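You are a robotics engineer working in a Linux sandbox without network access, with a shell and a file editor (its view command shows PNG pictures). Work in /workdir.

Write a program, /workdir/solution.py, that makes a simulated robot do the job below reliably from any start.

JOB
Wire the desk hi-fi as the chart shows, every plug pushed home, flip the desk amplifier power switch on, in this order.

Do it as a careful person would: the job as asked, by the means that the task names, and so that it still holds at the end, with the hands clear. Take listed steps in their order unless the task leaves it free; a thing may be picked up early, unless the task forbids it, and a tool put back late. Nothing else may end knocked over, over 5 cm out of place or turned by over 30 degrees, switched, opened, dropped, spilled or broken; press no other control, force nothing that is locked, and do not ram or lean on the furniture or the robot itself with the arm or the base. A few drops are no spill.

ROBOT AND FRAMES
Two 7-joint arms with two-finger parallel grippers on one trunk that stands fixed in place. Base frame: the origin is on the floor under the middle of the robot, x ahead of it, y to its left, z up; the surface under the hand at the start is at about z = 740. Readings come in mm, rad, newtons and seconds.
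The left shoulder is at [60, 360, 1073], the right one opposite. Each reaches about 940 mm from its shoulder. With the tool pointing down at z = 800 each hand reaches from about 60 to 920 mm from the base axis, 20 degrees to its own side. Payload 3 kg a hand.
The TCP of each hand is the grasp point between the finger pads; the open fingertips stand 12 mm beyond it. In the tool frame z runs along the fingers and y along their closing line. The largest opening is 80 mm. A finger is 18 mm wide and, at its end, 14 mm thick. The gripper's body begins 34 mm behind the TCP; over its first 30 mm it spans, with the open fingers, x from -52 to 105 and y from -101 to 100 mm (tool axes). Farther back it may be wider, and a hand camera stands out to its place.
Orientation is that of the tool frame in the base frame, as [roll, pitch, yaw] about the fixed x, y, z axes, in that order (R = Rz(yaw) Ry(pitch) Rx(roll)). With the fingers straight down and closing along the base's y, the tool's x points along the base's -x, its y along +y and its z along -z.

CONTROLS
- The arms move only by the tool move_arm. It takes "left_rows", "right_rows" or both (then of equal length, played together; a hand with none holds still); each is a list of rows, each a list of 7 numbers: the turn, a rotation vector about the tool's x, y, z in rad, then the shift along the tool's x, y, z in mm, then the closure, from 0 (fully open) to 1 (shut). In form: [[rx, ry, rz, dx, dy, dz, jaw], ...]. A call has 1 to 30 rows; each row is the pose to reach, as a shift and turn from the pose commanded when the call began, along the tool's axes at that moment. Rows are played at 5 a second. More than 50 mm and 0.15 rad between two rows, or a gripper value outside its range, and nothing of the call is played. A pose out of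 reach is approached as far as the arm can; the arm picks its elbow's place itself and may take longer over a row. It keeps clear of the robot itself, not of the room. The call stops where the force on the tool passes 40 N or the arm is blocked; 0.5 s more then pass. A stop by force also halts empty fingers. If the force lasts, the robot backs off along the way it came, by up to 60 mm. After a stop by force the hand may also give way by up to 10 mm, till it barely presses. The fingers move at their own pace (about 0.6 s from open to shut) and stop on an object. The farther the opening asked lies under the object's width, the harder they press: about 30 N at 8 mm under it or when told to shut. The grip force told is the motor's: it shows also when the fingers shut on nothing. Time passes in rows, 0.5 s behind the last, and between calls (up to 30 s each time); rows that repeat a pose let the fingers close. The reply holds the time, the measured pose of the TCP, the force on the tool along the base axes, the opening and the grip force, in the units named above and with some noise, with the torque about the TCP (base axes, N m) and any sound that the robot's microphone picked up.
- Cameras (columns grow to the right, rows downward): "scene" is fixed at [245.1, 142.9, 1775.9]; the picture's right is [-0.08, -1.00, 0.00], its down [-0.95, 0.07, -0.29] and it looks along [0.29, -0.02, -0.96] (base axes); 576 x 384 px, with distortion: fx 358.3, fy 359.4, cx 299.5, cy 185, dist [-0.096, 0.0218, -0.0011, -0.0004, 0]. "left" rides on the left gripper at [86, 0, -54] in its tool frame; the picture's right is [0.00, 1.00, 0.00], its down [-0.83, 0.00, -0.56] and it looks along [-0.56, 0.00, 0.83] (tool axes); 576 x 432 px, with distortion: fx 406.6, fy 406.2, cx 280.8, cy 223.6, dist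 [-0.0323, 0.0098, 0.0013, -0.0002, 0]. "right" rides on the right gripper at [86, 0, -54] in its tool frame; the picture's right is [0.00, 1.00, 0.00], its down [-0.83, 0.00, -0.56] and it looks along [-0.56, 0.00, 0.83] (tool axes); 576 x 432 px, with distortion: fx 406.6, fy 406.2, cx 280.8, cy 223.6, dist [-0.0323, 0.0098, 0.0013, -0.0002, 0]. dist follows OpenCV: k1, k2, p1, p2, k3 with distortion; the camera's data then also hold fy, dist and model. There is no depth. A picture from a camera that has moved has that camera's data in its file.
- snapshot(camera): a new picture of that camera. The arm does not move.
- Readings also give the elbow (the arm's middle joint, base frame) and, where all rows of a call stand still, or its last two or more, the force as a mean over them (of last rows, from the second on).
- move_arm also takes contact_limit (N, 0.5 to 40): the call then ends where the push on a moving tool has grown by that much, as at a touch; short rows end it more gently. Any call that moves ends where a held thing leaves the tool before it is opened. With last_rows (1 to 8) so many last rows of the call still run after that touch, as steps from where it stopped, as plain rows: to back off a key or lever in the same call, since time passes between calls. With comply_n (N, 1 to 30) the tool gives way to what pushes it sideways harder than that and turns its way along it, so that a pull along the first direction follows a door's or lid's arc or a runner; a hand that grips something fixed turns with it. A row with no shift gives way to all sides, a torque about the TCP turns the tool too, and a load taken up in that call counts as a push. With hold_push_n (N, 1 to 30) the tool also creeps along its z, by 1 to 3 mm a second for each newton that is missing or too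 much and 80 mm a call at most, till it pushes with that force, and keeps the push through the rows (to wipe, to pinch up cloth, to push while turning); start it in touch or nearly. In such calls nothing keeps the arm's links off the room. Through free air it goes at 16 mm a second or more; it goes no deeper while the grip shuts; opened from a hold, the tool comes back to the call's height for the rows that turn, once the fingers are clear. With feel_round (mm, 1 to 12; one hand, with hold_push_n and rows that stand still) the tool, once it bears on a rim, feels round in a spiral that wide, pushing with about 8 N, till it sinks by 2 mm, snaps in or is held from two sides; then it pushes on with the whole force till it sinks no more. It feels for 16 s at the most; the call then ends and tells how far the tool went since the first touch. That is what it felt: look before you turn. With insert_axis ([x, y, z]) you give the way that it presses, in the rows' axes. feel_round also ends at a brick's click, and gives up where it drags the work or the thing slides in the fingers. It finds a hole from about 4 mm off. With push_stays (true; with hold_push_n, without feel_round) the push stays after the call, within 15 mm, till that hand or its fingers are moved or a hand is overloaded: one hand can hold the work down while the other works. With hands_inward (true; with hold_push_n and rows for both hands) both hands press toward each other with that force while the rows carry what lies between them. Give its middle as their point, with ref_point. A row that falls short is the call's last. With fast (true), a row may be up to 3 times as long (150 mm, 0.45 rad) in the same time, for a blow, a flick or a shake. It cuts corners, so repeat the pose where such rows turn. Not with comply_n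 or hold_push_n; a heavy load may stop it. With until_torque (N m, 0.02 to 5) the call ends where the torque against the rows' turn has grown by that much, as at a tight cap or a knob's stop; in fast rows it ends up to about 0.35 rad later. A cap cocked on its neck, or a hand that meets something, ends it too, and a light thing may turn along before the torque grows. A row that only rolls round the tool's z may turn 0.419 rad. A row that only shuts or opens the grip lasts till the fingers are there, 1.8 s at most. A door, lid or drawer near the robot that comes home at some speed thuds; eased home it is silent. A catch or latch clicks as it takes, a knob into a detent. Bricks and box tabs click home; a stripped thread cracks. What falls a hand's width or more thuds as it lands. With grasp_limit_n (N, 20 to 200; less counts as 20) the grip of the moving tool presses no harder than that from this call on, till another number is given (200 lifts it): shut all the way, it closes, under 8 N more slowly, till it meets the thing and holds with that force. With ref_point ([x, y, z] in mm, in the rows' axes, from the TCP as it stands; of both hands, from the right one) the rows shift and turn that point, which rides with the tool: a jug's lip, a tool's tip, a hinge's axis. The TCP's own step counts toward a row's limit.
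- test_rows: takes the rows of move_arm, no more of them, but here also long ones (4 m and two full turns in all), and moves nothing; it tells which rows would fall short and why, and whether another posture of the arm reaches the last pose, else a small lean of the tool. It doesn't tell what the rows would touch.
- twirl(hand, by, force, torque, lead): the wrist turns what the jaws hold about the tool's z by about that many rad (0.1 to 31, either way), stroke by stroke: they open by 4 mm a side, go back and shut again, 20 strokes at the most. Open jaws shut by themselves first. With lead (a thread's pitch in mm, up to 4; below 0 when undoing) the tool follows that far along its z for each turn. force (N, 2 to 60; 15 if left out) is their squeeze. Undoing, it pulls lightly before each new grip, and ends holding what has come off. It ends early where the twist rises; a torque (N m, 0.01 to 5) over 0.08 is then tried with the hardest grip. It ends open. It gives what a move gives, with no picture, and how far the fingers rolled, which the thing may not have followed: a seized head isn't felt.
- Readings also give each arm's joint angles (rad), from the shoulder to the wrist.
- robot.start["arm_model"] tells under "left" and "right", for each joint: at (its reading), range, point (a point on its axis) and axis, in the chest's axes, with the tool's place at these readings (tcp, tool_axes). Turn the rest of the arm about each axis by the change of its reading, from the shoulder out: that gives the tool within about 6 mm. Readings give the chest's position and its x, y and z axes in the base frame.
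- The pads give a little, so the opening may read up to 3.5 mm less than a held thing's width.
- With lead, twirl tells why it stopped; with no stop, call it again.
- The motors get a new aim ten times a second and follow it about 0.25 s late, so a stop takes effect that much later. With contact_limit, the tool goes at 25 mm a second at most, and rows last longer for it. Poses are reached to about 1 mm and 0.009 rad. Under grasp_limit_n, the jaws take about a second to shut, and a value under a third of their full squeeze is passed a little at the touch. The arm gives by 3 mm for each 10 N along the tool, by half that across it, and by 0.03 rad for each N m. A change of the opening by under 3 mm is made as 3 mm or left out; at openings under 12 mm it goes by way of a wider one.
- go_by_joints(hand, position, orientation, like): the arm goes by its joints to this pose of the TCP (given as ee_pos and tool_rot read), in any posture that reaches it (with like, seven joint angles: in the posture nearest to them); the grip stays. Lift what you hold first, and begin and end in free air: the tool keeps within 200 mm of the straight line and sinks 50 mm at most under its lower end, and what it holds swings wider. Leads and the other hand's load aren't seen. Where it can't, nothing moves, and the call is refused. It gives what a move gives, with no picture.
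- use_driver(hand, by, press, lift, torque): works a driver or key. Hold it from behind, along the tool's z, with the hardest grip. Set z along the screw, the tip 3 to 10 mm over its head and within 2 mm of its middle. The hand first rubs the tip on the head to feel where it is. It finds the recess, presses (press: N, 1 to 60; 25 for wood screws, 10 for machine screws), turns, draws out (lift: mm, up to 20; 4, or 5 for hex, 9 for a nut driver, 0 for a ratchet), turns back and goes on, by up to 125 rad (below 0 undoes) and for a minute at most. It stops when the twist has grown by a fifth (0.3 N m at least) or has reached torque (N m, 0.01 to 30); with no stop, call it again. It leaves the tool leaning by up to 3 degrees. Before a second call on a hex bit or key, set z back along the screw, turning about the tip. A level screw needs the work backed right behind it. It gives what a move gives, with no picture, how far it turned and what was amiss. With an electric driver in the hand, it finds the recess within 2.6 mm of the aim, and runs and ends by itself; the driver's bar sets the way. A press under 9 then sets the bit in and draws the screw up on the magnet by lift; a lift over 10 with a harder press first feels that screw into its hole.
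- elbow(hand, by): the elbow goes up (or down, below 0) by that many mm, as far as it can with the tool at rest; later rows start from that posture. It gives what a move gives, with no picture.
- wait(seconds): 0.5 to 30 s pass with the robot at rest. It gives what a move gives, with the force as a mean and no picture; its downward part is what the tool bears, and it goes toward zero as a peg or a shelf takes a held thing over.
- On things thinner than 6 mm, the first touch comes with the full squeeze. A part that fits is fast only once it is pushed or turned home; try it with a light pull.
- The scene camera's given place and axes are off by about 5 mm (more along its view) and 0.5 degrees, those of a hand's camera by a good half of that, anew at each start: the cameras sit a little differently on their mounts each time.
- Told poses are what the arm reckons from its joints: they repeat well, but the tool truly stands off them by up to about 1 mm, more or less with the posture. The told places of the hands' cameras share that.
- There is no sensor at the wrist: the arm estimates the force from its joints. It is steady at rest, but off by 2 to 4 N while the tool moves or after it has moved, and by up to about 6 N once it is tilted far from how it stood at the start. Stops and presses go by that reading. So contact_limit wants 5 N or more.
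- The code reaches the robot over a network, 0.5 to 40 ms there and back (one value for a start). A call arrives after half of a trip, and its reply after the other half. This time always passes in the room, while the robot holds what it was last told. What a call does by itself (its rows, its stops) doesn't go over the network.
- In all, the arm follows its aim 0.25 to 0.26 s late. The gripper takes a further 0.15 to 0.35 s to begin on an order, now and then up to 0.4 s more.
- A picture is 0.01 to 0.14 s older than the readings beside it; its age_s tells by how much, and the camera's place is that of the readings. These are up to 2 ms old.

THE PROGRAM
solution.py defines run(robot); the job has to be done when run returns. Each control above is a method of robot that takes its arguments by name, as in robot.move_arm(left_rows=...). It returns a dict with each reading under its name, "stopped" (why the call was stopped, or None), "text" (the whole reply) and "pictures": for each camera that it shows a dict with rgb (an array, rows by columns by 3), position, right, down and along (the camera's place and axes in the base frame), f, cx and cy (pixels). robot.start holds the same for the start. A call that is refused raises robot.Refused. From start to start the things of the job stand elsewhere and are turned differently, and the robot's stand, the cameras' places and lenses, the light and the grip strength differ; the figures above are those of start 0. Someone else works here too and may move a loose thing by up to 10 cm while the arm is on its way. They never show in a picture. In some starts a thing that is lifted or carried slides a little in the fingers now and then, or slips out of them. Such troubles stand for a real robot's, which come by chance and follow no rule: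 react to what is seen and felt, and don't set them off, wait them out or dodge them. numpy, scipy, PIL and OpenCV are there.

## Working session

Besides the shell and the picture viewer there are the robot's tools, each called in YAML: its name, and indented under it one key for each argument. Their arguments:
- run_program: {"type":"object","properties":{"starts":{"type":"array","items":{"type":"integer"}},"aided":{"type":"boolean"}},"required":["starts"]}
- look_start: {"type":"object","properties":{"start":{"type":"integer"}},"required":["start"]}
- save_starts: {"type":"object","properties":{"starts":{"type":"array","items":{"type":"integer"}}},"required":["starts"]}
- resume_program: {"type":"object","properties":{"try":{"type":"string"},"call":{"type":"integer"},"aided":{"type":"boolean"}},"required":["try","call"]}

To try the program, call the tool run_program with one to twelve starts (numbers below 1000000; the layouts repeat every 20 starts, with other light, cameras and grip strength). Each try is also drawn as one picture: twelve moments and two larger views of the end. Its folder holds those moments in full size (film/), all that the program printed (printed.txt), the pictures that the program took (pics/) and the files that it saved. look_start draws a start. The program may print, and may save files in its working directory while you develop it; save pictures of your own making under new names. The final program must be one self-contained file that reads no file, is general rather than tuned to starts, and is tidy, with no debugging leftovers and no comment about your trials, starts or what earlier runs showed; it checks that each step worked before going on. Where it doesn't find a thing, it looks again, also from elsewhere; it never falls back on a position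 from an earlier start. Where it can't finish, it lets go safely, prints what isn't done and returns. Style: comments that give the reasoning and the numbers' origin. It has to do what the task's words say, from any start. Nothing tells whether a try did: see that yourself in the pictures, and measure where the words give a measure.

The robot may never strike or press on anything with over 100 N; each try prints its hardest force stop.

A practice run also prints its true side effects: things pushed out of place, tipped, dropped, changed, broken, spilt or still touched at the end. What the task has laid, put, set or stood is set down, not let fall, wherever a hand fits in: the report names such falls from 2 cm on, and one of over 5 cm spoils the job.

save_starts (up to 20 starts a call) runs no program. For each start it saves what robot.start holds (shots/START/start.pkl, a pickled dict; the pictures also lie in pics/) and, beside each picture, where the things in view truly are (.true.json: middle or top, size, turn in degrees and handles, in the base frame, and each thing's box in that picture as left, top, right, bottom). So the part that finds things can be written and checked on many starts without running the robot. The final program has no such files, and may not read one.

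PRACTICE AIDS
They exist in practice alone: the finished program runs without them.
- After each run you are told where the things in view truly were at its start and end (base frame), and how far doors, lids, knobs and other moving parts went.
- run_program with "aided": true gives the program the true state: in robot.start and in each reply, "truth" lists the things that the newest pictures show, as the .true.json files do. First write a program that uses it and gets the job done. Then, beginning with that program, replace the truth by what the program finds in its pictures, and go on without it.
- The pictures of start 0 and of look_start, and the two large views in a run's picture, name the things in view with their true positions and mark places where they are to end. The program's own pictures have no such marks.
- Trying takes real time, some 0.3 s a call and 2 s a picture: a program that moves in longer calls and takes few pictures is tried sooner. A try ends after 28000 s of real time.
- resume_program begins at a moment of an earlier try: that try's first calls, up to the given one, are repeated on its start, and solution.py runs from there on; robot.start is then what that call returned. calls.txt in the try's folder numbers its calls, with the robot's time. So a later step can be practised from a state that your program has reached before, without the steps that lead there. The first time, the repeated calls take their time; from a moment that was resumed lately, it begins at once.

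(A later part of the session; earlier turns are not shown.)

run_program:
  starts: [200,201,202,203,204,205,206,207,208,209,210,211]
  aided: false

```text
start 200: the program ran to its end; ended at 714 s after 484 calls; force stops 0; side effects: none; picture: runs/036_start200/film.png
truly, at the start (base frame, mm): orange digital lead middle [509.0, 333.0, 743.0]; orange phono plug middle [567.0, 409.0, 747.0], turned -69.0 degrees; orange phono plug middle [603.0, 316.0, 747.0], turned -69.0 degrees; white signal lead middle [495.0, 145.0, 743.0]; white phono plug middle [535.0, 230.0, 747.0], turned -53.0 degrees; white phono plug middle [589.0, 158.0, 747.0], turned -53.0 degrees; red signal lead middle [493.0, -67.0, 743.0]; red phono plug middle [536.0, 17.0, 747.0], turned -55.0 degrees; red phono plug middle [587.0, -57.0, 747.0], turned -55.0 degrees; blue speaker lead middle [328.0, 194.0, 684.0]; blue banana plug middle [471.0, 465.0, 747.0], turned -89.0 degrees; blue banana plug middle [436.0, -98.0, 747.0], turned -98.0 degrees; green speaker lead middle [435.0, -172.0, 743.0]; green banana plug middle [544.0, -120.0, 747.0], turned -100.0 degrees; green banana plug middle [523.0, -238.0, 747.0], turned -100.0 degrees; desk amplifier power switch middle [673.0, -125.0, 820.0], turned to -0.0 degrees (shut 0.0, open 36.0)
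truly, at the end (base frame, mm): orange digital lead middle [553.0, 265.0, 766.0]; orange phono plug middle [634.0, 310.0, 776.0], turned -90.0 degrees; orange phono plug middle [634.0, 222.0, 776.0], turned -90.0 degrees; white signal lead middle [553.0, 120.0, 763.0]; white phono plug middle [634.0, 176.0, 776.0], turned -90.0 degrees; white phono plug middle [632.0, 65.0, 775.0], turned -91.0 degrees; red signal lead middle [552.0, 77.0, 767.0]; red phono plug middle [633.0, 134.0, 776.0], turned -90.0 degrees; red phono plug middle [632.0, 22.0, 776.0], turned -87.0 degrees; blue speaker lead middle [469.0, 227.0, 750.0]; blue banana plug middle [637.0, 495.0, 776.0], turned -89.0 degrees; blue banana plug middle [637.0, -44.0, 776.0], turned -91.0 degrees; green speaker lead middle [540.0, -202.0, 763.0]; green banana plug middle [638.0, -120.0, 776.0], turned -90.0 degrees; green banana plug middle [632.0, -268.0, 776.0], turned -88.0 degrees; desk amplifier power switch middle [679.0, -125.0, 820.0], turned to 36.0 degrees (shut 0.0, open 36.0)
truly, parts that move: desk amplifier power switch turns from 0 (shut) to 36 (open) degrees: -0 at the start, -0 to 36 on the way, 36 at the end
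Wired and switched on.

start 201: the program ran to its end; ended at 649 s after 430 calls; force stops 0; side effects: none; picture: runs/036_start201/film.png
truly, at the start (base frame, mm): orange digital lead middle [432.0, 354.0, 743.0]; orange phono plug middle [486.0, 433.0, 747.0], turned -66.0 degrees; orange phono plug middle [527.0, 342.0, 747.0], turned -66.0 degrees; white signal lead middle [352.0, 282.0, 743.0]; white phono plug middle [446.0, 283.0, 747.0], turned -118.0 degrees; white phono plug middle [403.0, 204.0, 747.0], turned -118.0 degrees; red signal lead middle [433.0, 95.0, 743.0]; red phono plug middle [500.0, 161.0, 747.0], turned -74.0 degrees; red phono plug middle [525.0, 74.0, 747.0], turned -74.0 degrees; blue speaker lead middle [319.0, 279.0, 701.0]; blue banana plug middle [469.0, 551.0, 747.0], turned -84.0 degrees; blue banana plug middle [443.0, -13.0, 747.0], turned -101.0 degrees; green speaker lead middle [351.0, -170.0, 743.0]; green banana plug middle [436.0, -92.0, 747.0], turned -79.0 degrees; green banana plug middle [459.0, -210.0, 747.0], turned -79.0 degrees; desk amplifier power switch middle [603.0, -76.0, 820.0], turned to -0.0 degrees (shut 0.0, open 36.0)
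truly, at the end (base frame, mm): orange digital lead middle [502.0, 314.0, 766.0]; orange phono plug middle [583.0, 360.0, 776.0], turned -90.0 degrees; orange phono plug middle [583.0, 270.0, 776.0], turned -90.0 degrees; white signal lead middle [502.0, 176.0, 765.0]; white phono plug middle [584.0, 225.0, 776.0], turned -90.0 degrees; white phono plug middle [581.0, 117.0, 776.0], turned -95.0 degrees; red signal lead middle [500.0, 134.0, 761.0]; red phono plug middle [584.0, 183.0, 775.0], turned -90.0 degrees; red phono plug middle [577.0, 75.0, 775.0], turned -95.0 degrees; blue speaker lead middle [407.0, 276.0, 750.0]; blue banana plug middle [576.0, 7.0, 776.0], turned -95.0 degrees; green speaker lead middle [476.0, -140.0, 763.0]; green banana plug middle [569.0, -68.0, 776.0], turned -96.0 degrees; green banana plug middle [574.0, -216.0, 776.0], turned -88.0 degrees; desk amplifier power switch middle [609.0, -77.0, 820.0], turned to 36.0 degrees (shut 0.0, open 36.0); left desk speaker middle [661.0, 558.0, 835.0], turned -87.0 degrees
truly, parts that move: desk amplifier power switch turns from 0 (shut) to 36 (open) degrees: -0 at the start, -0 to 36 on the way, 36 at the end
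Wired and switched on.

start 202: the program ran to its end; ended at 625 s after 421 calls; force stops 0; side effects: none; picture: runs/036_start202/film.png
truly, at the start (base frame, mm): orange digital lead middle [566.0, 378.0, 743.0]; orange phono plug middle [661.0, 391.0, 747.0], turned -114.0 degrees; orange phono plug middle [621.0, 299.0, 747.0], turned -114.0 degrees; white signal lead middle [532.0, 176.0, 743.0]; white phono plug middle [614.0, 220.0, 747.0], turned -90.0 degrees; white phono plug middle [614.0, 130.0, 747.0], turned -90.0 degrees; red signal lead middle [601.0, 32.0, 743.0]; red phono plug middle [688.0, 67.0, 747.0], turned -97.0 degrees; red phono plug middle [677.0, -22.0, 747.0], turned -97.0 degrees; blue speaker lead middle [477.0, 225.0, 736.0]; blue banana plug middle [674.0, 475.0, 747.0], turned -101.0 degrees; blue banana plug middle [568.0, -80.0, 747.0], turned -101.0 degrees; green speaker lead middle [555.0, -156.0, 743.0]; green banana plug middle [665.0, -111.0, 747.0], turned -101.0 degrees; green banana plug middle [641.0, -228.0, 747.0], turned -101.0 degrees; desk amplifier power switch middle [758.0, -128.0, 820.0], turned to -0.0 degrees (shut 0.0, open 36.0)
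truly, at the end (base frame, mm): orange digital lead middle [652.0, 265.0, 766.0]; orange phono plug middle [733.0, 310.0, 776.0], turned -90.0 degrees; orange phono plug middle [734.0, 222.0, 776.0], turned -89.0 degrees; white signal lead middle [650.0, 126.0, 758.0]; white phono plug middle [734.0, 176.0, 776.0], turned -90.0 degrees; white phono plug middle [720.0, 62.0, 776.0], turned -91.0 degrees; red signal lead middle [647.0, 82.0, 763.0]; red phono plug middle [734.0, 134.0, 776.0], turned -90.0 degrees; red phono plug middle [720.0, 20.0, 776.0], turned -91.0 degrees; blue speaker lead middle [552.0, 225.0, 750.0]; blue banana plug middle [720.0, 490.0, 776.0], turned -87.0 degrees; blue banana plug middle [723.0, -48.0, 776.0], turned -90.0 degrees; green speaker lead middle [619.0, -194.0, 763.0]; green banana plug middle [722.0, -123.0, 776.0], turned -91.0 degrees; green banana plug middle [709.0, -265.0, 776.0], turned -93.0 degrees
truly, parts that move: desk amplifier power switch turns from 0 (shut) to 36 (open) degrees: -0 at the start, -0 to 36 on the way, 36 at the end
Wired and switched on.

start 203: the program ran to its end; ended at 677 s after 439 calls; force stops 0; side effects: none; picture: runs/036_start203/film.png
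truly, at the start (base frame, mm): orange digital lead middle [500.0, 200.0, 743.0]; orange phono plug middle [585.0, 242.0, 747.0], turned -95.0 degrees; orange phono plug middle [576.0, 143.0, 747.0], turned -95.0 degrees; white signal lead middle [455.0, -66.0, 745.0]; white phono plug middle [524.0, -6.0, 747.0], turned -79.0 degrees; white phono plug middle [548.0, -92.0, 747.0], turned -79.0 degrees; red signal lead middle [440.0, -66.0, 743.0]; red phono plug middle [534.0, -55.0, 747.0], turned -110.0 degrees; red phono plug middle [499.0, -138.0, 747.0], turned -112.0 degrees; blue speaker lead middle [434.0, 85.0, 744.0]; blue banana plug middle [575.0, 374.0, 747.0], turned -88.0 degrees; blue banana plug middle [594.0, -191.0, 747.0], turned -89.0 degrees; green speaker lead middle [393.0, -333.0, 743.0]; green banana plug middle [485.0, -264.0, 747.0], turned -85.0 degrees; green banana plug middle [496.0, -383.0, 747.0], turned -85.0 degrees; desk amplifier power switch middle [666.0, -273.0, 820.0], turned to -0.0 degrees (shut 0.0, open 36.0)
truly, at the end (base frame, mm): orange digital lead middle [545.0, 111.0, 766.0]; orange phono plug middle [620.0, 160.0, 776.0], turned -88.0 degrees; orange phono plug middle [633.0, 72.0, 776.0], turned -90.0 degrees; white signal lead middle [551.0, -25.0, 764.0]; white phono plug middle [634.0, 26.0, 776.0], turned -90.0 degrees; white phono plug middle [628.0, -82.0, 775.0], turned -91.0 degrees; red signal lead middle [551.0, -69.0, 762.0]; red phono plug middle [634.0, -16.0, 776.0], turned -90.0 degrees; red phono plug middle [628.0, -125.0, 776.0], turned -91.0 degrees; blue speaker lead middle [472.0, 79.0, 750.0]; blue banana plug middle [625.0, 352.0, 776.0], turned -90.0 degrees; blue banana plug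 middle [632.0, -192.0, 776.0], turned -91.0 degrees; green speaker lead middle [528.0, -335.0, 763.0]; green banana plug middle [630.0, -267.0, 776.0], turned -92.0 degrees; green banana plug middle [618.0, -412.0, 776.0], turned -92.0 degrees; desk amplifier power switch middle [672.0, -273.0, 820.0], turned to 36.0 degrees (shut 0.0, open 36.0)
truly, parts that move: desk amplifier power switch turns from 0 (shut) to 36 (open) degrees: -0 at the start, -0 to 36 on the way, 36 at the end
Wired and switched on.

start 204: the program ran to its end; ended at 665 s after 428 calls; force stops 0; side effects: none; picture: runs/036_start204/film.png
truly, at the start (base frame, mm): orange digital lead middle [409.0, 218.0, 743.0]; orange phono plug middle [499.0, 184.0, 747.0], turned -79.0 degrees; white signal lead middle [387.0, 70.0, 743.0]; white phono plug middle [449.0, 141.0, 747.0], turned -70.0 degrees; white phono plug middle [480.0, 56.0, 747.0], turned -70.0 degrees; red signal lead middle [398.0, -136.0, 743.0]; red phono plug middle [447.0, -55.0, 747.0], turned -60.0 degrees; red phono plug middle [492.0, -133.0, 747.0], turned -60.0 degrees; blue speaker lead middle [343.0, 65.0, 743.0]; blue banana plug middle [501.0, -211.0, 747.0], turned -88.0 degrees; green speaker lead middle [395.0, -324.0, 743.0]; green banana plug middle [500.0, -276.0, 747.0], turned -97.0 degrees; green banana plug middle [486.0, -395.0, 747.0], turned -97.0 degrees; desk amplifier power switch middle [623.0, -225.0, 820.0], turned to -0.0 degrees (shut 0.0, open 36.0); right desk speaker middle [652.0, -347.0, 835.0], turned -90.0 degrees; desk converter middle [674.0, 80.0, 799.0], turned -90.0 degrees
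truly, at the end (base frame, mm): orange digital lead middle [502.0, 167.0, 765.0]; orange phono plug middle [583.0, 211.0, 776.0], turned -91.0 degrees; orange phono plug middle [583.0, 124.0, 775.0], turned -90.0 degrees; white signal lead middle [503.0, 21.0, 762.0]; white phono plug middle [583.0, 78.0, 775.0], turned -91.0 degrees; white phono plug middle [582.0, -35.0, 775.0], turned -91.0 degrees; red signal lead middle [502.0, -19.0, 765.0]; red phono plug middle [582.0, 36.0, 776.0], turned -91.0 degrees; red phono plug middle [583.0, -77.0, 776.0], turned -90.0 degrees; blue speaker lead middle [424.0, 112.0, 750.0]; blue banana plug middle [579.0, 399.0, 776.0], turned -91.0 degrees; blue banana plug middle [588.0, -145.0, 776.0], turned -89.0 degrees; green speaker lead middle [479.0, -280.0, 763.0]; green banana plug middle [587.0, -220.0, 776.0], turned -89.0 degrees; green banana plug middle [565.0, -348.0, 776.0], turned -90.0 degrees; desk amplifier power switch middle [630.0, -225.0, 820.0], turned to 36.0 degrees (shut 0.0, open 36.0)
truly, parts that move: desk amplifier power switch turns from 0 (shut) to 36 (open) degrees: -0 at the start, -0 to 36 on the way, 36 at the end
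Wired and switched on.

start 205: the program ran to its end; ended at 708 s after 467 calls; force stops 0; side effects: none; picture: runs/036_start205/film.png
truly, at the start (base frame, mm): orange digital lead middle [390.0, 345.0, 743.0]; orange phono plug middle [484.0, 366.0, 747.0], turned -108.0 degrees; orange phono plug middle [452.0, 279.0, 747.0], turned -103.0 degrees; white signal lead middle [482.0, 219.0, 743.0]; white phono plug middle [558.0, 275.0, 747.0], turned -82.0 degrees; white phono plug middle [570.0, 186.0, 747.0], turned -82.0 degrees; red signal lead middle [481.0, 42.0, 743.0]; red phono plug middle [575.0, 47.0, 747.0], turned -116.0 degrees; red phono plug middle [536.0, -34.0, 747.0], turned -116.0 degrees; blue speaker lead middle [367.0, 179.0, 701.0]; blue banana plug middle [522.0, 448.0, 747.0], turned -84.0 degrees; blue banana plug middle [487.0, -115.0, 747.0], turned -102.0 degrees; green speaker lead middle [433.0, -241.0, 743.0]; green banana plug middle [525.0, -170.0, 747.0], turned -84.0 degrees; green banana plug middle [538.0, -290.0, 747.0], turned -84.0 degrees; desk amplifier power switch middle [657.0, -123.0, 820.0], turned to -0.0 degrees (shut 0.0, open 36.0)
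truly, at the end (base frame, mm): orange digital lead middle [552.0, 268.0, 767.0]; orange phono plug middle [634.0, 224.0, 776.0], turned -89.0 degrees; white signal lead middle [548.0, 125.0, 765.0]; white phono plug middle [634.0, 178.0, 776.0], turned -89.0 degrees; white phono plug middle [624.0, 69.0, 775.0], turned -93.0 degrees; red signal lead middle [548.0, 87.0, 762.0]; red phono plug middle [634.0, 137.0, 775.0], turned -90.0 degrees; red phono plug middle [622.0, 27.0, 775.0], turned -92.0 degrees; blue speaker lead middle [460.0, 223.0, 750.0]; blue banana plug middle [628.0, 502.0, 776.0], turned -89.0 degrees; blue banana plug middle [625.0, -41.0, 776.0], turned -92.0 degrees; green speaker lead middle [526.0, -182.0, 763.0]; green banana plug middle [621.0, -117.0, 776.0], turned -92.0 degrees; green banana plug middle [623.0, -257.0, 776.0], turned -96.0 degrees; desk amplifier power switch middle [664.0, -123.0, 820.0], turned to 36.0 degrees (shut 0.0, open 36.0); right desk speaker middle [709.0, -265.0, 835.0], turned -95.0 degrees
truly, parts that move: desk amplifier power switch turns from 0 (shut) to 36 (open) degrees: -0 at the start, -0 to 36 on the way, 36 at the end
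Wired and switched on.

start 206: the program ran to its end; ended at 724 s after 450 calls; force stops 0; side effects: none; picture: runs/036_start206/film.png
truly, at the start (base frame, mm): orange digital lead middle [470.0, 146.0, 743.0]; orange phono plug middle [509.0, 234.0, 747.0], turned -56.0 degrees; orange phono plug middle [566.0, 151.0, 747.0], turned -55.0 degrees; white signal lead middle [551.0, 165.0, 743.0]; white phono plug middle [625.0, 223.0, 747.0], turned -80.0 degrees; white phono plug middle [640.0, 134.0, 747.0], turned -80.0 degrees; red signal lead middle [545.0, -3.0, 743.0]; red phono plug middle [637.0, 14.0, 747.0], turned -109.0 degrees; red phono plug middle [609.0, -72.0, 747.0], turned -108.0 degrees; blue speaker lead middle [396.0, 170.0, 687.0]; blue banana plug middle [574.0, 415.0, 747.0], turned -93.0 degrees; blue banana plug middle [460.0, -156.0, 747.0], turned -121.0 degrees; green speaker lead middle [508.0, -204.0, 743.0]; green banana plug middle [623.0, -189.0, 747.0], turned -114.0 degrees; green banana plug middle [574.0, -299.0, 747.0], turned -114.0 degrees; desk amplifier power switch middle [717.0, -176.0, 820.0], turned to -0.0 degrees (shut 0.0, open 36.0)
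truly, at the end (base frame, mm): orange digital lead middle [602.0, 212.0, 765.0]; orange phono plug middle [683.0, 258.0, 776.0], turned -89.0 degrees; orange phono plug middle [684.0, 171.0, 776.0], turned -89.0 degrees; white signal lead middle [600.0, 70.0, 764.0]; white phono plug middle [684.0, 125.0, 776.0], turned -89.0 degrees; white phono plug middle [676.0, 15.0, 775.0], turned -90.0 degrees; red signal lead middle [601.0, 31.0, 762.0]; red phono plug middle [684.0, 83.0, 775.0], turned -90.0 degrees; red phono plug middle [677.0, -27.0, 775.0], turned -90.0 degrees; blue speaker lead middle [513.0, 174.0, 750.0]; blue banana plug middle [673.0, 450.0, 776.0], turned -94.0 degrees; blue banana plug middle [681.0, -95.0, 776.0], turned -90.0 degrees; green speaker lead middle [584.0, -224.0, 762.0]; green banana plug middle [682.0, -170.0, 776.0], turned -91.0 degrees; green banana plug middle [681.0, -290.0, 776.0], turned -98.0 degrees; left desk speaker middle [759.0, 446.0, 835.0], turned -93.0 degrees
truly, parts that move: desk amplifier power switch turns from 0 (shut) to 36 (open) degrees: -0 at the start, -0 to 36 on the way, 36 at the end
Setback: stopped in row 4 (left hand): the held thing left the tool; the commanded pose is now the measured one
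Wired and switched on.

start 207: the program ran to its end; ended at 797 s after 513 calls; force stops 0; side effects: none; picture: runs/036_start207/film.png
truly, at the start (base frame, mm): orange digital lead middle [416.0, 124.0, 743.0]; orange phono plug middle [490.0, 185.0, 747.0], turned -82.0 degrees; orange phono plug middle [504.0, 86.0, 747.0], turned -82.0 degrees; white signal lead middle [499.0, 156.0, 743.0]; white phono plug middle [589.0, 183.0, 747.0], turned -102.0 degrees; white phono plug middle [571.0, 95.0, 747.0], turned -101.0 degrees; red signal lead middle [488.0, -53.0, 743.0]; red phono plug middle [572.0, -11.0, 747.0], turned -92.0 degrees; red phono plug middle [568.0, -101.0, 747.0], turned -92.0 degrees; blue speaker lead middle [390.0, 111.0, 742.0]; blue banana plug middle [507.0, 407.0, 747.0], turned -84.0 degrees; blue banana plug middle [564.0, -155.0, 747.0], turned -84.0 degrees; green speaker lead middle [411.0, -264.0, 743.0]; green banana plug middle [512.0, -208.0, 747.0], turned -93.0 degrees; green banana plug middle [507.0, -328.0, 747.0], turned -92.0 degrees; desk amplifier power switch middle [673.0, -225.0, 820.0], turned to -0.0 degrees (shut 0.0, open 36.0)
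truly, at the end (base frame, mm): orange digital lead middle [552.0, 165.0, 766.0]; orange phono plug middle [633.0, 208.0, 775.0], turned -91.0 degrees; orange phono plug middle [633.0, 122.0, 776.0], turned -90.0 degrees; white signal lead middle [553.0, 21.0, 762.0]; white phono plug middle [633.0, 76.0, 776.0], turned -89.0 degrees; white phono plug middle [632.0, -35.0, 776.0], turned -90.0 degrees; red signal lead middle [556.0, -25.0, 758.0]; red phono plug middle [633.0, 34.0, 776.0], turned -90.0 degrees; red phono plug middle [633.0, -77.0, 775.0], turned -90.0 degrees; blue speaker lead middle [456.0, 113.0, 750.0]; blue banana plug middle [613.0, 392.0, 776.0], turned -85.0 degrees; blue banana plug middle [638.0, -145.0, 776.0], turned -90.0 degrees; green speaker lead middle [532.0, -283.0, 763.0]; green banana plug middle [638.0, -220.0, 776.0], turned -90.0 degrees; green banana plug middle [618.0, -361.0, 776.0], turned -96.0 degrees; desk amplifier power switch middle [679.0, -225.0, 820.0], turned to 36.0 degrees (shut 0.0, open 36.0)
truly, parts that move: desk amplifier power switch turns from 0 (shut) to 36 (open) degrees: -0 at the start, -0 to 36 on the way, 36 at the end
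Wired and switched on.

start 208: the program ran to its end; ended at 613 s after 406 calls; force stops 0; side effects: none; picture: runs/036_start208/film.png
truly, at the start (base frame, mm): orange digital lead middle [445.0, 155.0, 743.0]; orange phono plug middle [514.0, 222.0, 747.0], turned -77.0 degrees; orange phono plug middle [536.0, 124.0, 747.0], turned -77.0 degrees; white signal lead middle [501.0, -15.0, 744.0]; white phono plug middle [595.0, -10.0, 747.0], turned -115.0 degrees; white phono plug middle [556.0, -92.0, 747.0], turned -116.0 degrees; red signal lead middle [539.0, -100.0, 743.0]; red phono plug middle [621.0, -55.0, 747.0], turned -90.0 degrees; red phono plug middle [622.0, -145.0, 747.0], turned -90.0 degrees; blue speaker lead middle [407.0, 46.0, 693.0]; blue banana plug middle [529.0, 333.0, 747.0], turned -80.0 degrees; blue banana plug middle [549.0, -230.0, 747.0], turned -97.0 degrees; green speaker lead middle [534.0, -317.0, 743.0]; green banana plug middle [628.0, -250.0, 747.0], turned -86.0 degrees; green banana plug middle [636.0, -370.0, 747.0], turned -86.0 degrees; desk amplifier power switch middle [699.0, -272.0, 820.0], turned to -0.0 degrees (shut 0.0, open 36.0)
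truly, at the end (base frame, mm): orange digital lead middle [601.0, 116.0, 766.0]; orange phono plug middle [683.0, 72.0, 776.0], turned -89.0 degrees; white signal lead middle [590.0, -24.0, 763.0]; white phono plug middle [683.0, 26.0, 775.0], turned -90.0 degrees; white phono plug middle [658.0, -82.0, 775.0], turned -91.0 degrees; red signal lead middle [591.0, -65.0, 763.0]; red phono plug middle [683.0, -16.0, 776.0], turned -90.0 degrees; red phono plug middle [658.0, -124.0, 775.0], turned -91.0 degrees; blue speaker lead middle [498.0, 78.0, 750.0]; blue banana plug middle [663.0, -192.0, 776.0], turned -90.0 degrees; green speaker lead middle [572.0, -332.0, 763.0]; green banana plug middle [663.0, -267.0, 776.0], turned -90.0 degrees; green banana plug middle [676.0, -394.0, 776.0], turned -92.0 degrees; desk amplifier power switch middle [705.0, -272.0, 820.0], turned to 36.0 degrees (shut 0.0, open 36.0); left desk speaker middle [759.0, 365.0, 835.0], turned -81.0 degrees; right desk speaker middle [763.0, -395.0, 835.0], turned -91.0 degrees
truly, parts that move: desk amplifier power switch turns from 0 (shut) to 36 (open) degrees: -0 at the start, -0 to 36 on the way, 36 at the end
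Wired and switched on.

start 209: the program ran to its end; ended at 672 s after 430 calls; force stops 0; side effects: none; picture: runs/036_start209/film.png
truly, at the start (base frame, mm): orange digital lead middle [485.0, 358.0, 743.0]; orange phono plug middle [576.0, 387.0, 747.0], turned -104.0 degrees; orange phono plug middle [552.0, 290.0, 747.0], turned -104.0 degrees; white signal lead middle [529.0, 192.0, 743.0]; white phono plug middle [618.0, 221.0, 747.0], turned -101.0 degrees; white phono plug middle [601.0, 132.0, 747.0], turned -101.0 degrees; red signal lead middle [552.0, 62.0, 743.0]; red phono plug middle [646.0, 63.0, 747.0], turned -118.0 degrees; red phono plug middle [603.0, -16.0, 747.0], turned -118.0 degrees; blue speaker lead middle [457.0, 180.0, 712.0]; blue banana plug middle [555.0, 479.0, 747.0], turned -81.0 degrees; blue banana plug middle [644.0, -79.0, 747.0], turned -89.0 degrees; green speaker lead middle [557.0, -293.0, 743.0]; green banana plug middle [625.0, -200.0, 747.0], turned -68.0 degrees; green banana plug middle [671.0, -311.0, 747.0], turned -67.0 degrees; desk amplifier power switch middle [773.0, -125.0, 820.0], turned to -0.0 degrees (shut 0.0, open 36.0)
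truly, at the end (base frame, mm): orange digital lead middle [652.0, 268.0, 767.0]; orange phono plug middle [733.0, 313.0, 776.0], turned -91.0 degrees; orange phono plug middle [733.0, 221.0, 776.0], turned -89.0 degrees; white signal lead middle [653.0, 118.0, 765.0]; white phono plug middle [733.0, 175.0, 776.0], turned -89.0 degrees; white phono plug middle [733.0, 65.0, 776.0], turned -90.0 degrees; red signal lead middle [653.0, 80.0, 763.0]; red phono plug middle [734.0, 133.0, 776.0], turned -89.0 degrees; red phono plug middle [733.0, 23.0, 775.0], turned -90.0 degrees; blue speaker lead middle [569.0, 223.0, 750.0]; blue banana plug middle [737.0, 495.0, 776.0], turned -90.0 degrees; blue banana plug middle [737.0, -45.0, 776.0], turned -90.0 degrees; green speaker lead middle [631.0, -184.0, 763.0]; green banana plug middle [738.0, -120.0, 776.0], turned -90.0 degrees; green banana plug middle [716.0, -262.0, 776.0], turned -95.0 degrees
truly, parts that move: desk amplifier power switch turns from 0 (shut) to 36 (open) degrees: -0 at the start, -0 to 36 on the way, 36 at the end
Wired and switched on.

start 210: the program ran to its end; ended at 763 s after 463 calls; force stops 0; side effects: none; picture: runs/036_start210/film.png
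truly, at the start (base frame, mm): orange digital lead middle [441.0, 241.0, 743.0]; orange phono plug middle [495.0, 320.0, 747.0], turned -66.0 degrees; orange phono plug middle [536.0, 229.0, 747.0], turned -65.0 degrees; white signal lead middle [388.0, 100.0, 743.0]; white phono plug middle [480.0, 122.0, 747.0], turned -106.0 degrees; white phono plug middle [456.0, 34.0, 747.0], turned -105.0 degrees; red signal lead middle [492.0, -54.0, 743.0]; red phono plug middle [547.0, 22.0, 747.0], turned -64.0 degrees; red phono plug middle [586.0, -59.0, 747.0], turned -64.0 degrees; blue speaker lead middle [383.0, 151.0, 736.0]; blue banana plug middle [583.0, 402.0, 747.0], turned -101.0 degrees; blue banana plug middle [477.0, -153.0, 747.0], turned -101.0 degrees; green speaker lead middle [459.0, -267.0, 743.0]; green banana plug middle [562.0, -214.0, 747.0], turned -94.0 degrees; green banana plug middle [553.0, -334.0, 747.0], turned -94.0 degrees; desk amplifier power switch middle [656.0, -231.0, 820.0], turned to -0.0 degrees (shut 0.0, open 36.0)
truly, at the end (base frame, mm): orange digital lead middle [551.0, 168.0, 767.0]; orange phono plug middle [633.0, 213.0, 776.0], turned -90.0 degrees; orange phono plug middle [633.0, 124.0, 776.0], turned -90.0 degrees; white signal lead middle [550.0, 21.0, 763.0]; white phono plug middle [632.0, 78.0, 775.0], turned -90.0 degrees; white phono plug middle [628.0, -39.0, 775.0], turned -94.0 degrees; red signal lead middle [550.0, -25.0, 763.0]; red phono plug middle [633.0, 36.0, 776.0], turned -90.0 degrees; red phono plug middle [625.0, -81.0, 776.0], turned -93.0 degrees; blue speaker lead middle [462.0, 135.0, 750.0]; blue banana plug middle [635.0, 392.0, 776.0], turned -87.0 degrees; blue banana plug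 middle [625.0, -149.0, 776.0], turned -94.0 degrees; green speaker lead middle [533.0, -293.0, 762.0]; green banana plug middle [621.0, -224.0, 776.0], turned -93.0 degrees; green banana plug middle [637.0, -358.0, 776.0], turned -89.0 degrees; desk amplifier power switch middle [662.0, -232.0, 820.0], turned to 36.0 degrees (shut 0.0, open 36.0)
truly, parts that move: desk amplifier power switch turns from 0 (shut) to 36 (open) degrees: -0 at the start, -0 to 36 on the way, 36 at the end
Wired and switched on.

start 211: the program ran to its end; ended at 621 s after 410 calls; force stops 0; side effects: none; picture: runs/036_start211/film.png
truly, at the start (base frame, mm): orange digital lead middle [434.0, 210.0, 743.0]; orange phono plug middle [490.0, 287.0, 747.0], turned -68.0 degrees; orange phono plug middle [528.0, 195.0, 747.0], turned -68.0 degrees; white signal lead middle [499.0, 97.0, 743.0]; white phono plug middle [580.0, 144.0, 747.0], turned -88.0 degrees; white phono plug middle [582.0, 54.0, 747.0], turned -88.0 degrees; red signal lead middle [486.0, 51.0, 745.0]; red phono plug middle [564.0, 105.0, 747.0], turned -83.0 degrees; red phono plug middle [573.0, 15.0, 747.0], turned -84.0 degrees; blue speaker lead middle [402.0, 246.0, 743.0]; blue banana plug middle [576.0, 513.0, 747.0], turned -96.0 degrees; blue banana plug middle [519.0, -49.0, 747.0], turned -96.0 degrees; green speaker lead middle [451.0, -147.0, 743.0]; green banana plug middle [566.0, -139.0, 747.0], turned -117.0 degrees; green banana plug middle [511.0, -245.0, 747.0], turned -117.0 degrees; desk amplifier power switch middle [650.0, -127.0, 820.0], turned to -0.0 degrees (shut 0.0, open 36.0)
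truly, at the end (base frame, mm): orange digital lead middle [552.0, 267.0, 765.0]; orange phono plug middle [633.0, 309.0, 776.0], turned -91.0 degrees; orange phono plug middle [633.0, 223.0, 775.0], turned -88.0 degrees; white signal lead middle [544.0, 127.0, 757.0]; white phono plug middle [633.0, 177.0, 775.0], turned -90.0 degrees; white phono plug middle [609.0, 63.0, 775.0], turned -90.0 degrees; red signal lead middle [543.0, 85.0, 764.0]; red phono plug middle [634.0, 135.0, 776.0], turned -89.0 degrees; red phono plug middle [609.0, 21.0, 775.0], turned -90.0 degrees; blue speaker lead middle [459.0, 236.0, 750.0]; blue banana plug middle [615.0, -47.0, 776.0], turned -90.0 degrees; green speaker lead middle [521.0, -180.0, 762.0]; green banana plug middle [615.0, -122.0, 776.0], turned -90.0 degrees; green banana plug middle [622.0, -243.0, 776.0], turned -97.0 degrees; desk amplifier power switch middle [657.0, -127.0, 820.0], turned to 36.0 degrees (shut 0.0, open 36.0); right desk speaker middle [709.0, -251.0, 835.0], turned -95.0 degrees
truly, parts that move: desk amplifier power switch turns from 0 (shut) to 36 (open) degrees: -0 at the start, -0 to 36 on the way, 36 at the end
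Wired and switched on.
```

```bash
cd /workdir; ls runs/036_start206; ls runs/036_start206/film; head -20 runs/036_start206/calls.txt; grep -il snap runs/036_start206/* 2>/dev/null; grep -n -i "left the tool\|stopped" runs/036_start206/calls.txt | head
```

```text
calls.txt
film
film.png
pics
printed.txt
solution.py
00_0s.png
01_33s.png
02_58s.png
03_98s.png
04_125s.png
05_173s.png
06_216s.png
07_274s.png
08_353s.png
09_488s.png
10_606s.png
11_724s.png
1 2.1 s move_arm
2 2.2 s snapshot
3 4.6 s move_arm
4 4.6 s snapshot
5 11.8 s move_arm
6 11.8 s snapshot
7 15.7 s move_arm
8 15.8 s snapshot
9 19.6 s move_arm
10 19.7 s test_rows
11 21.8 s move_arm
12 21.8 s snapshot
13 22.0 s test_rows
14 24.1 s move_arm
15 24.1 s snapshot
16 24.3 s test_rows
17 26.2 s move_arm
18 26.2 s snapshot
19 30.2 s move_arm
20 30.2 s test_rows
runs/036_start206/calls.txt
runs/036_start206/solution.py
```

View /workdir/runs/036_start206/film.png

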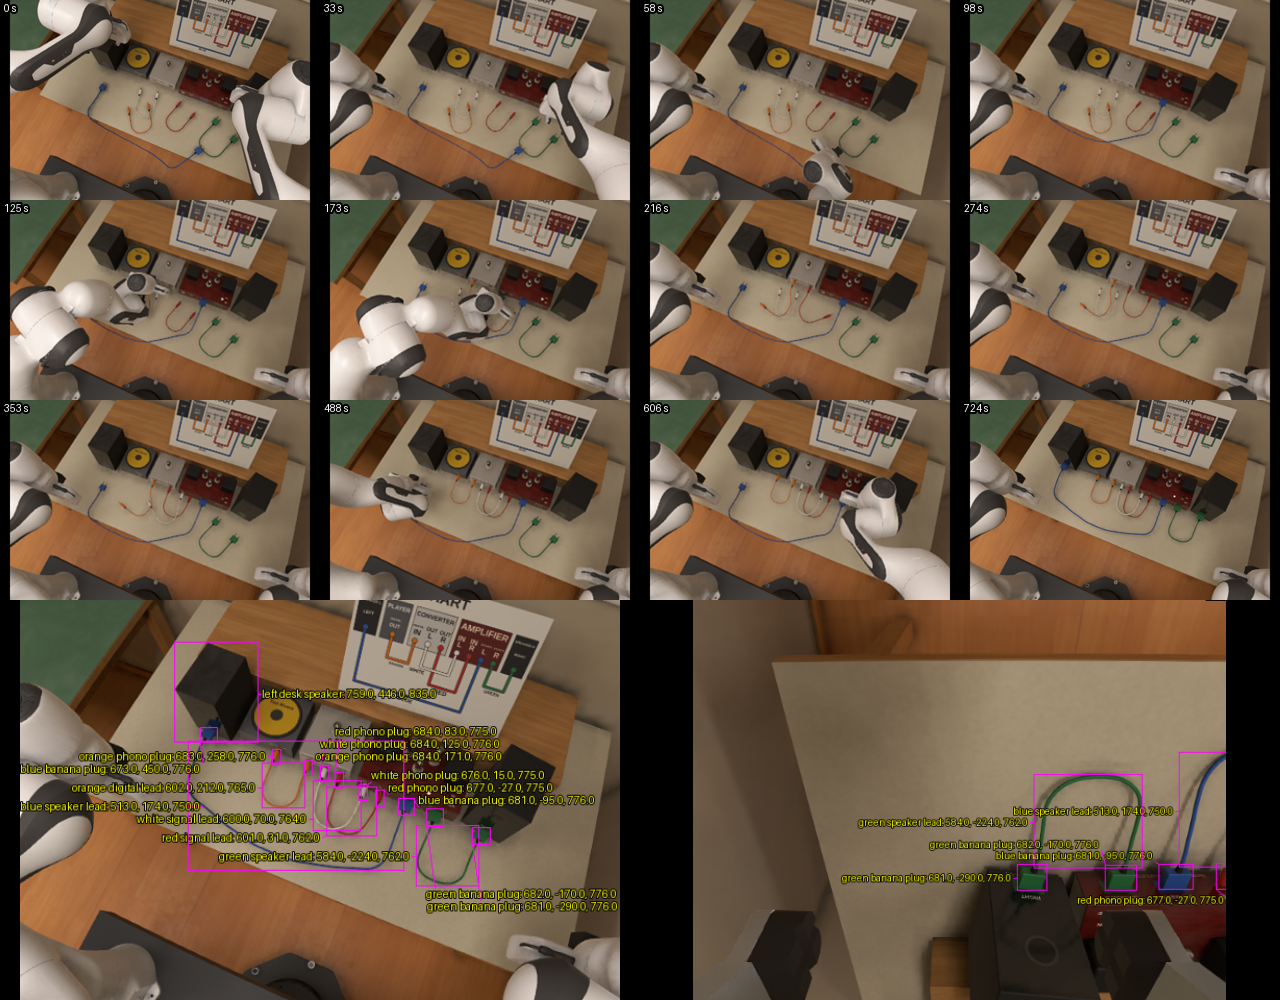

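View /workdir/runs/036_start208/film.png

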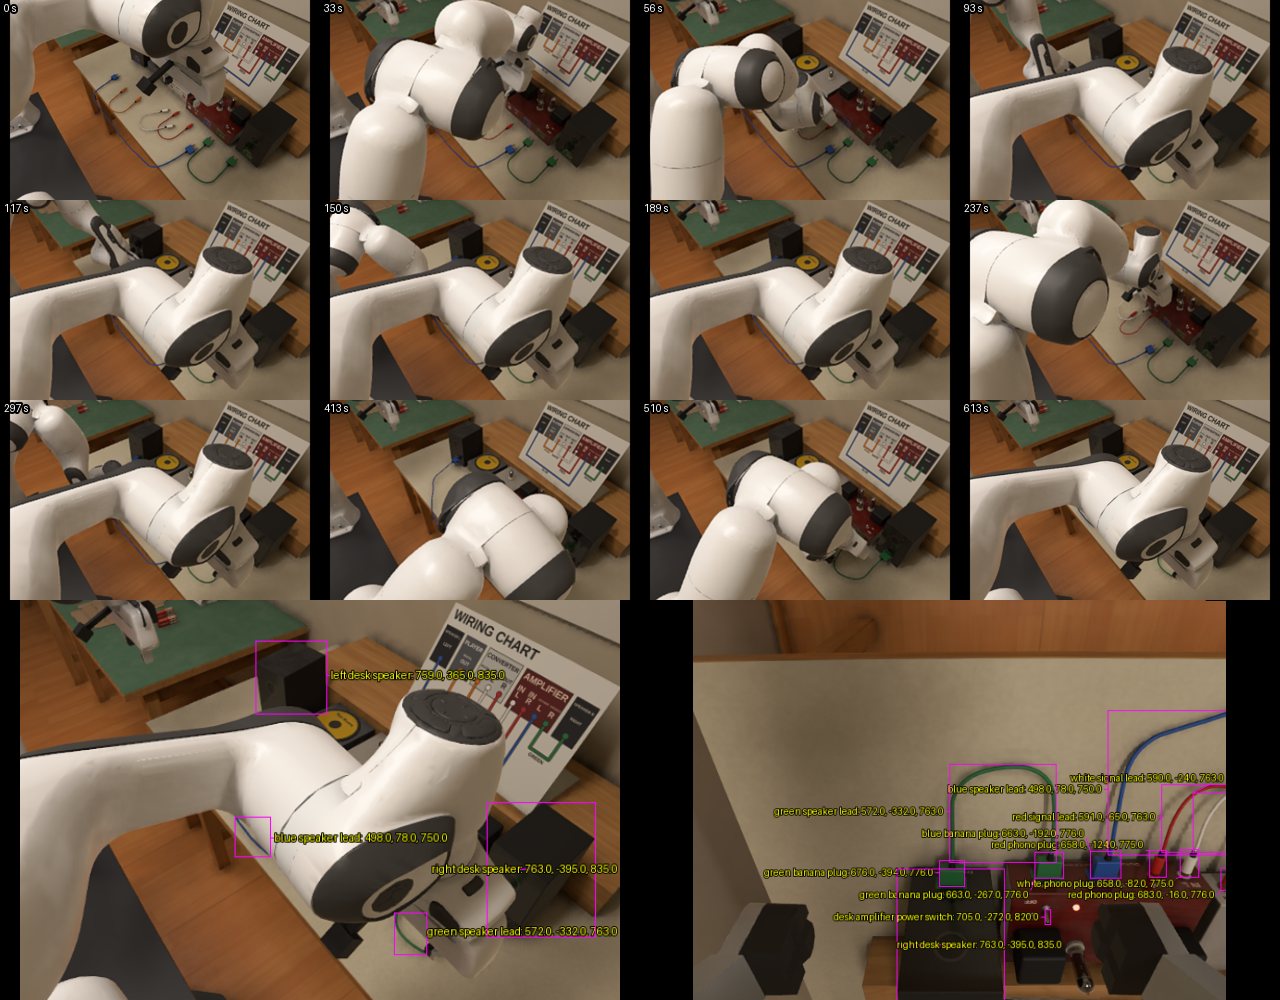

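```bash
cd /workdir; cat > /tmp/last.py <<'EOF'
import sys,glob
from PIL import Image, ImageDraw
run=sys.argv[1]; starts=sys.argv[2:]
W,H=192,192
out=Image.new('RGB',(W*10,H*len(starts)))
for r,s in enumerate(starts):
    fs=sorted(glob.glob(f'/workdir/runs/{run}_start{s}/pics/*.png'))[-12:-2]
    for c,f in enumerate(fs):
        im=Image.open(f).convert('RGB').rotate(180)
        w,h=im.size
        im=im.crop((w//2-140,h//2-140,w//2+140,h//2+140)).resize((W,H),Image.LANCZOS)
        ImageDraw.Draw(im).text((3,3),s+' '+f.split('/')[-1][:-4],fill=(255,255,0))
        out.paste(im,(c*W,r*H))
out.save('/workdir/view/a.png')
EOF
python3 /tmp/last.py 036 201 205 208 211; ls runs/036_start208/pics | tail -26 | tr '\n' ' '; cat runs/036_start206/printed.txt; sed -n 150,215p runs/036_start206/calls.txt | tr '\n' ';'
```

```text
409_right.json 409_right.png 414_left.json 414_left.png 416_left.json 416_left.png 418_left.json 418_left.png 420_left.json 420_left.png 427_right.json 427_right.png 429_right.json 429_right.png 431_right.json 431_right.png 433_right.json 433_right.png 435_right.json 435_right.png 437_right.json 437_right.png 439_right.json 439_right.png 452_right.json 452_right.png Setback: stopped in row 4 (left hand): the held thing left the tool; the commanded pose is now the measured one
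Wired and switched on.
150 247.1 s move_arm;151 248.1 s move_arm;152 251.4 s move_arm;153 252.3 s move_arm;154 253.3 s move_arm;155 254.2 s move_arm;156 255.1 s move_arm;157 256.0 s move_arm;158 256.9 s move_arm;159 257.9 s move_arm;160 259.8 s move_arm;161 261.5 s move_arm;162 262.8 s move_arm;163 262.9 s snapshot;164 267.2 s move_arm;165 273.6 s move_arm;166 273.6 s test_rows;167 276.9 s move_arm;168 276.9 s snapshot;169 280.4 s move_arm;170 280.6 s test_rows;171 287.2 s move_arm;172 288.3 s move_arm;173 288.3 s snapshot;174 290.7 s move_arm;175 290.7 s snapshot;176 292.4 s move_arm;177 293.8 s move_arm;178 295.5 s move_arm;179 296.8 s move_arm;180 298.1 s move_arm;181 299.8 s move_arm;182 302.5 s move_arm;183 308.2 s move_arm;184 308.2 s snapshot;185 311.3 s move_arm;186 312.4 s move_arm;187 314.7 s move_arm;188 331.9 s move_arm;189 332.8 s move_arm;190 333.7 s move_arm;191 334.6 s move_arm;192 335.5 s move_arm;193 336.5 s move_arm;194 338.4 s move_arm;195 340.1 s move_arm;196 341.9 s move_arm;197 342.0 s snapshot;198 346.3 s move_arm;199 352.9 s move_arm;200 353.6 s move_arm;201 353.6 s test_rows;202 356.5 s move_arm;203 356.5 s snapshot;204 356.9 s test_rows;205 358.4 s move_arm;206 358.4 s snapshot;207 359.0 s test_rows;208 361.7 s move_arm;209 361.7 s snapshot;210 365.3 s move_arm;211 365.3 s snapshot;212 366.9 s move_arm;213 368.2 s move_arm;214 369.9 s move_arm;215 371.2 s move_arm;
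```

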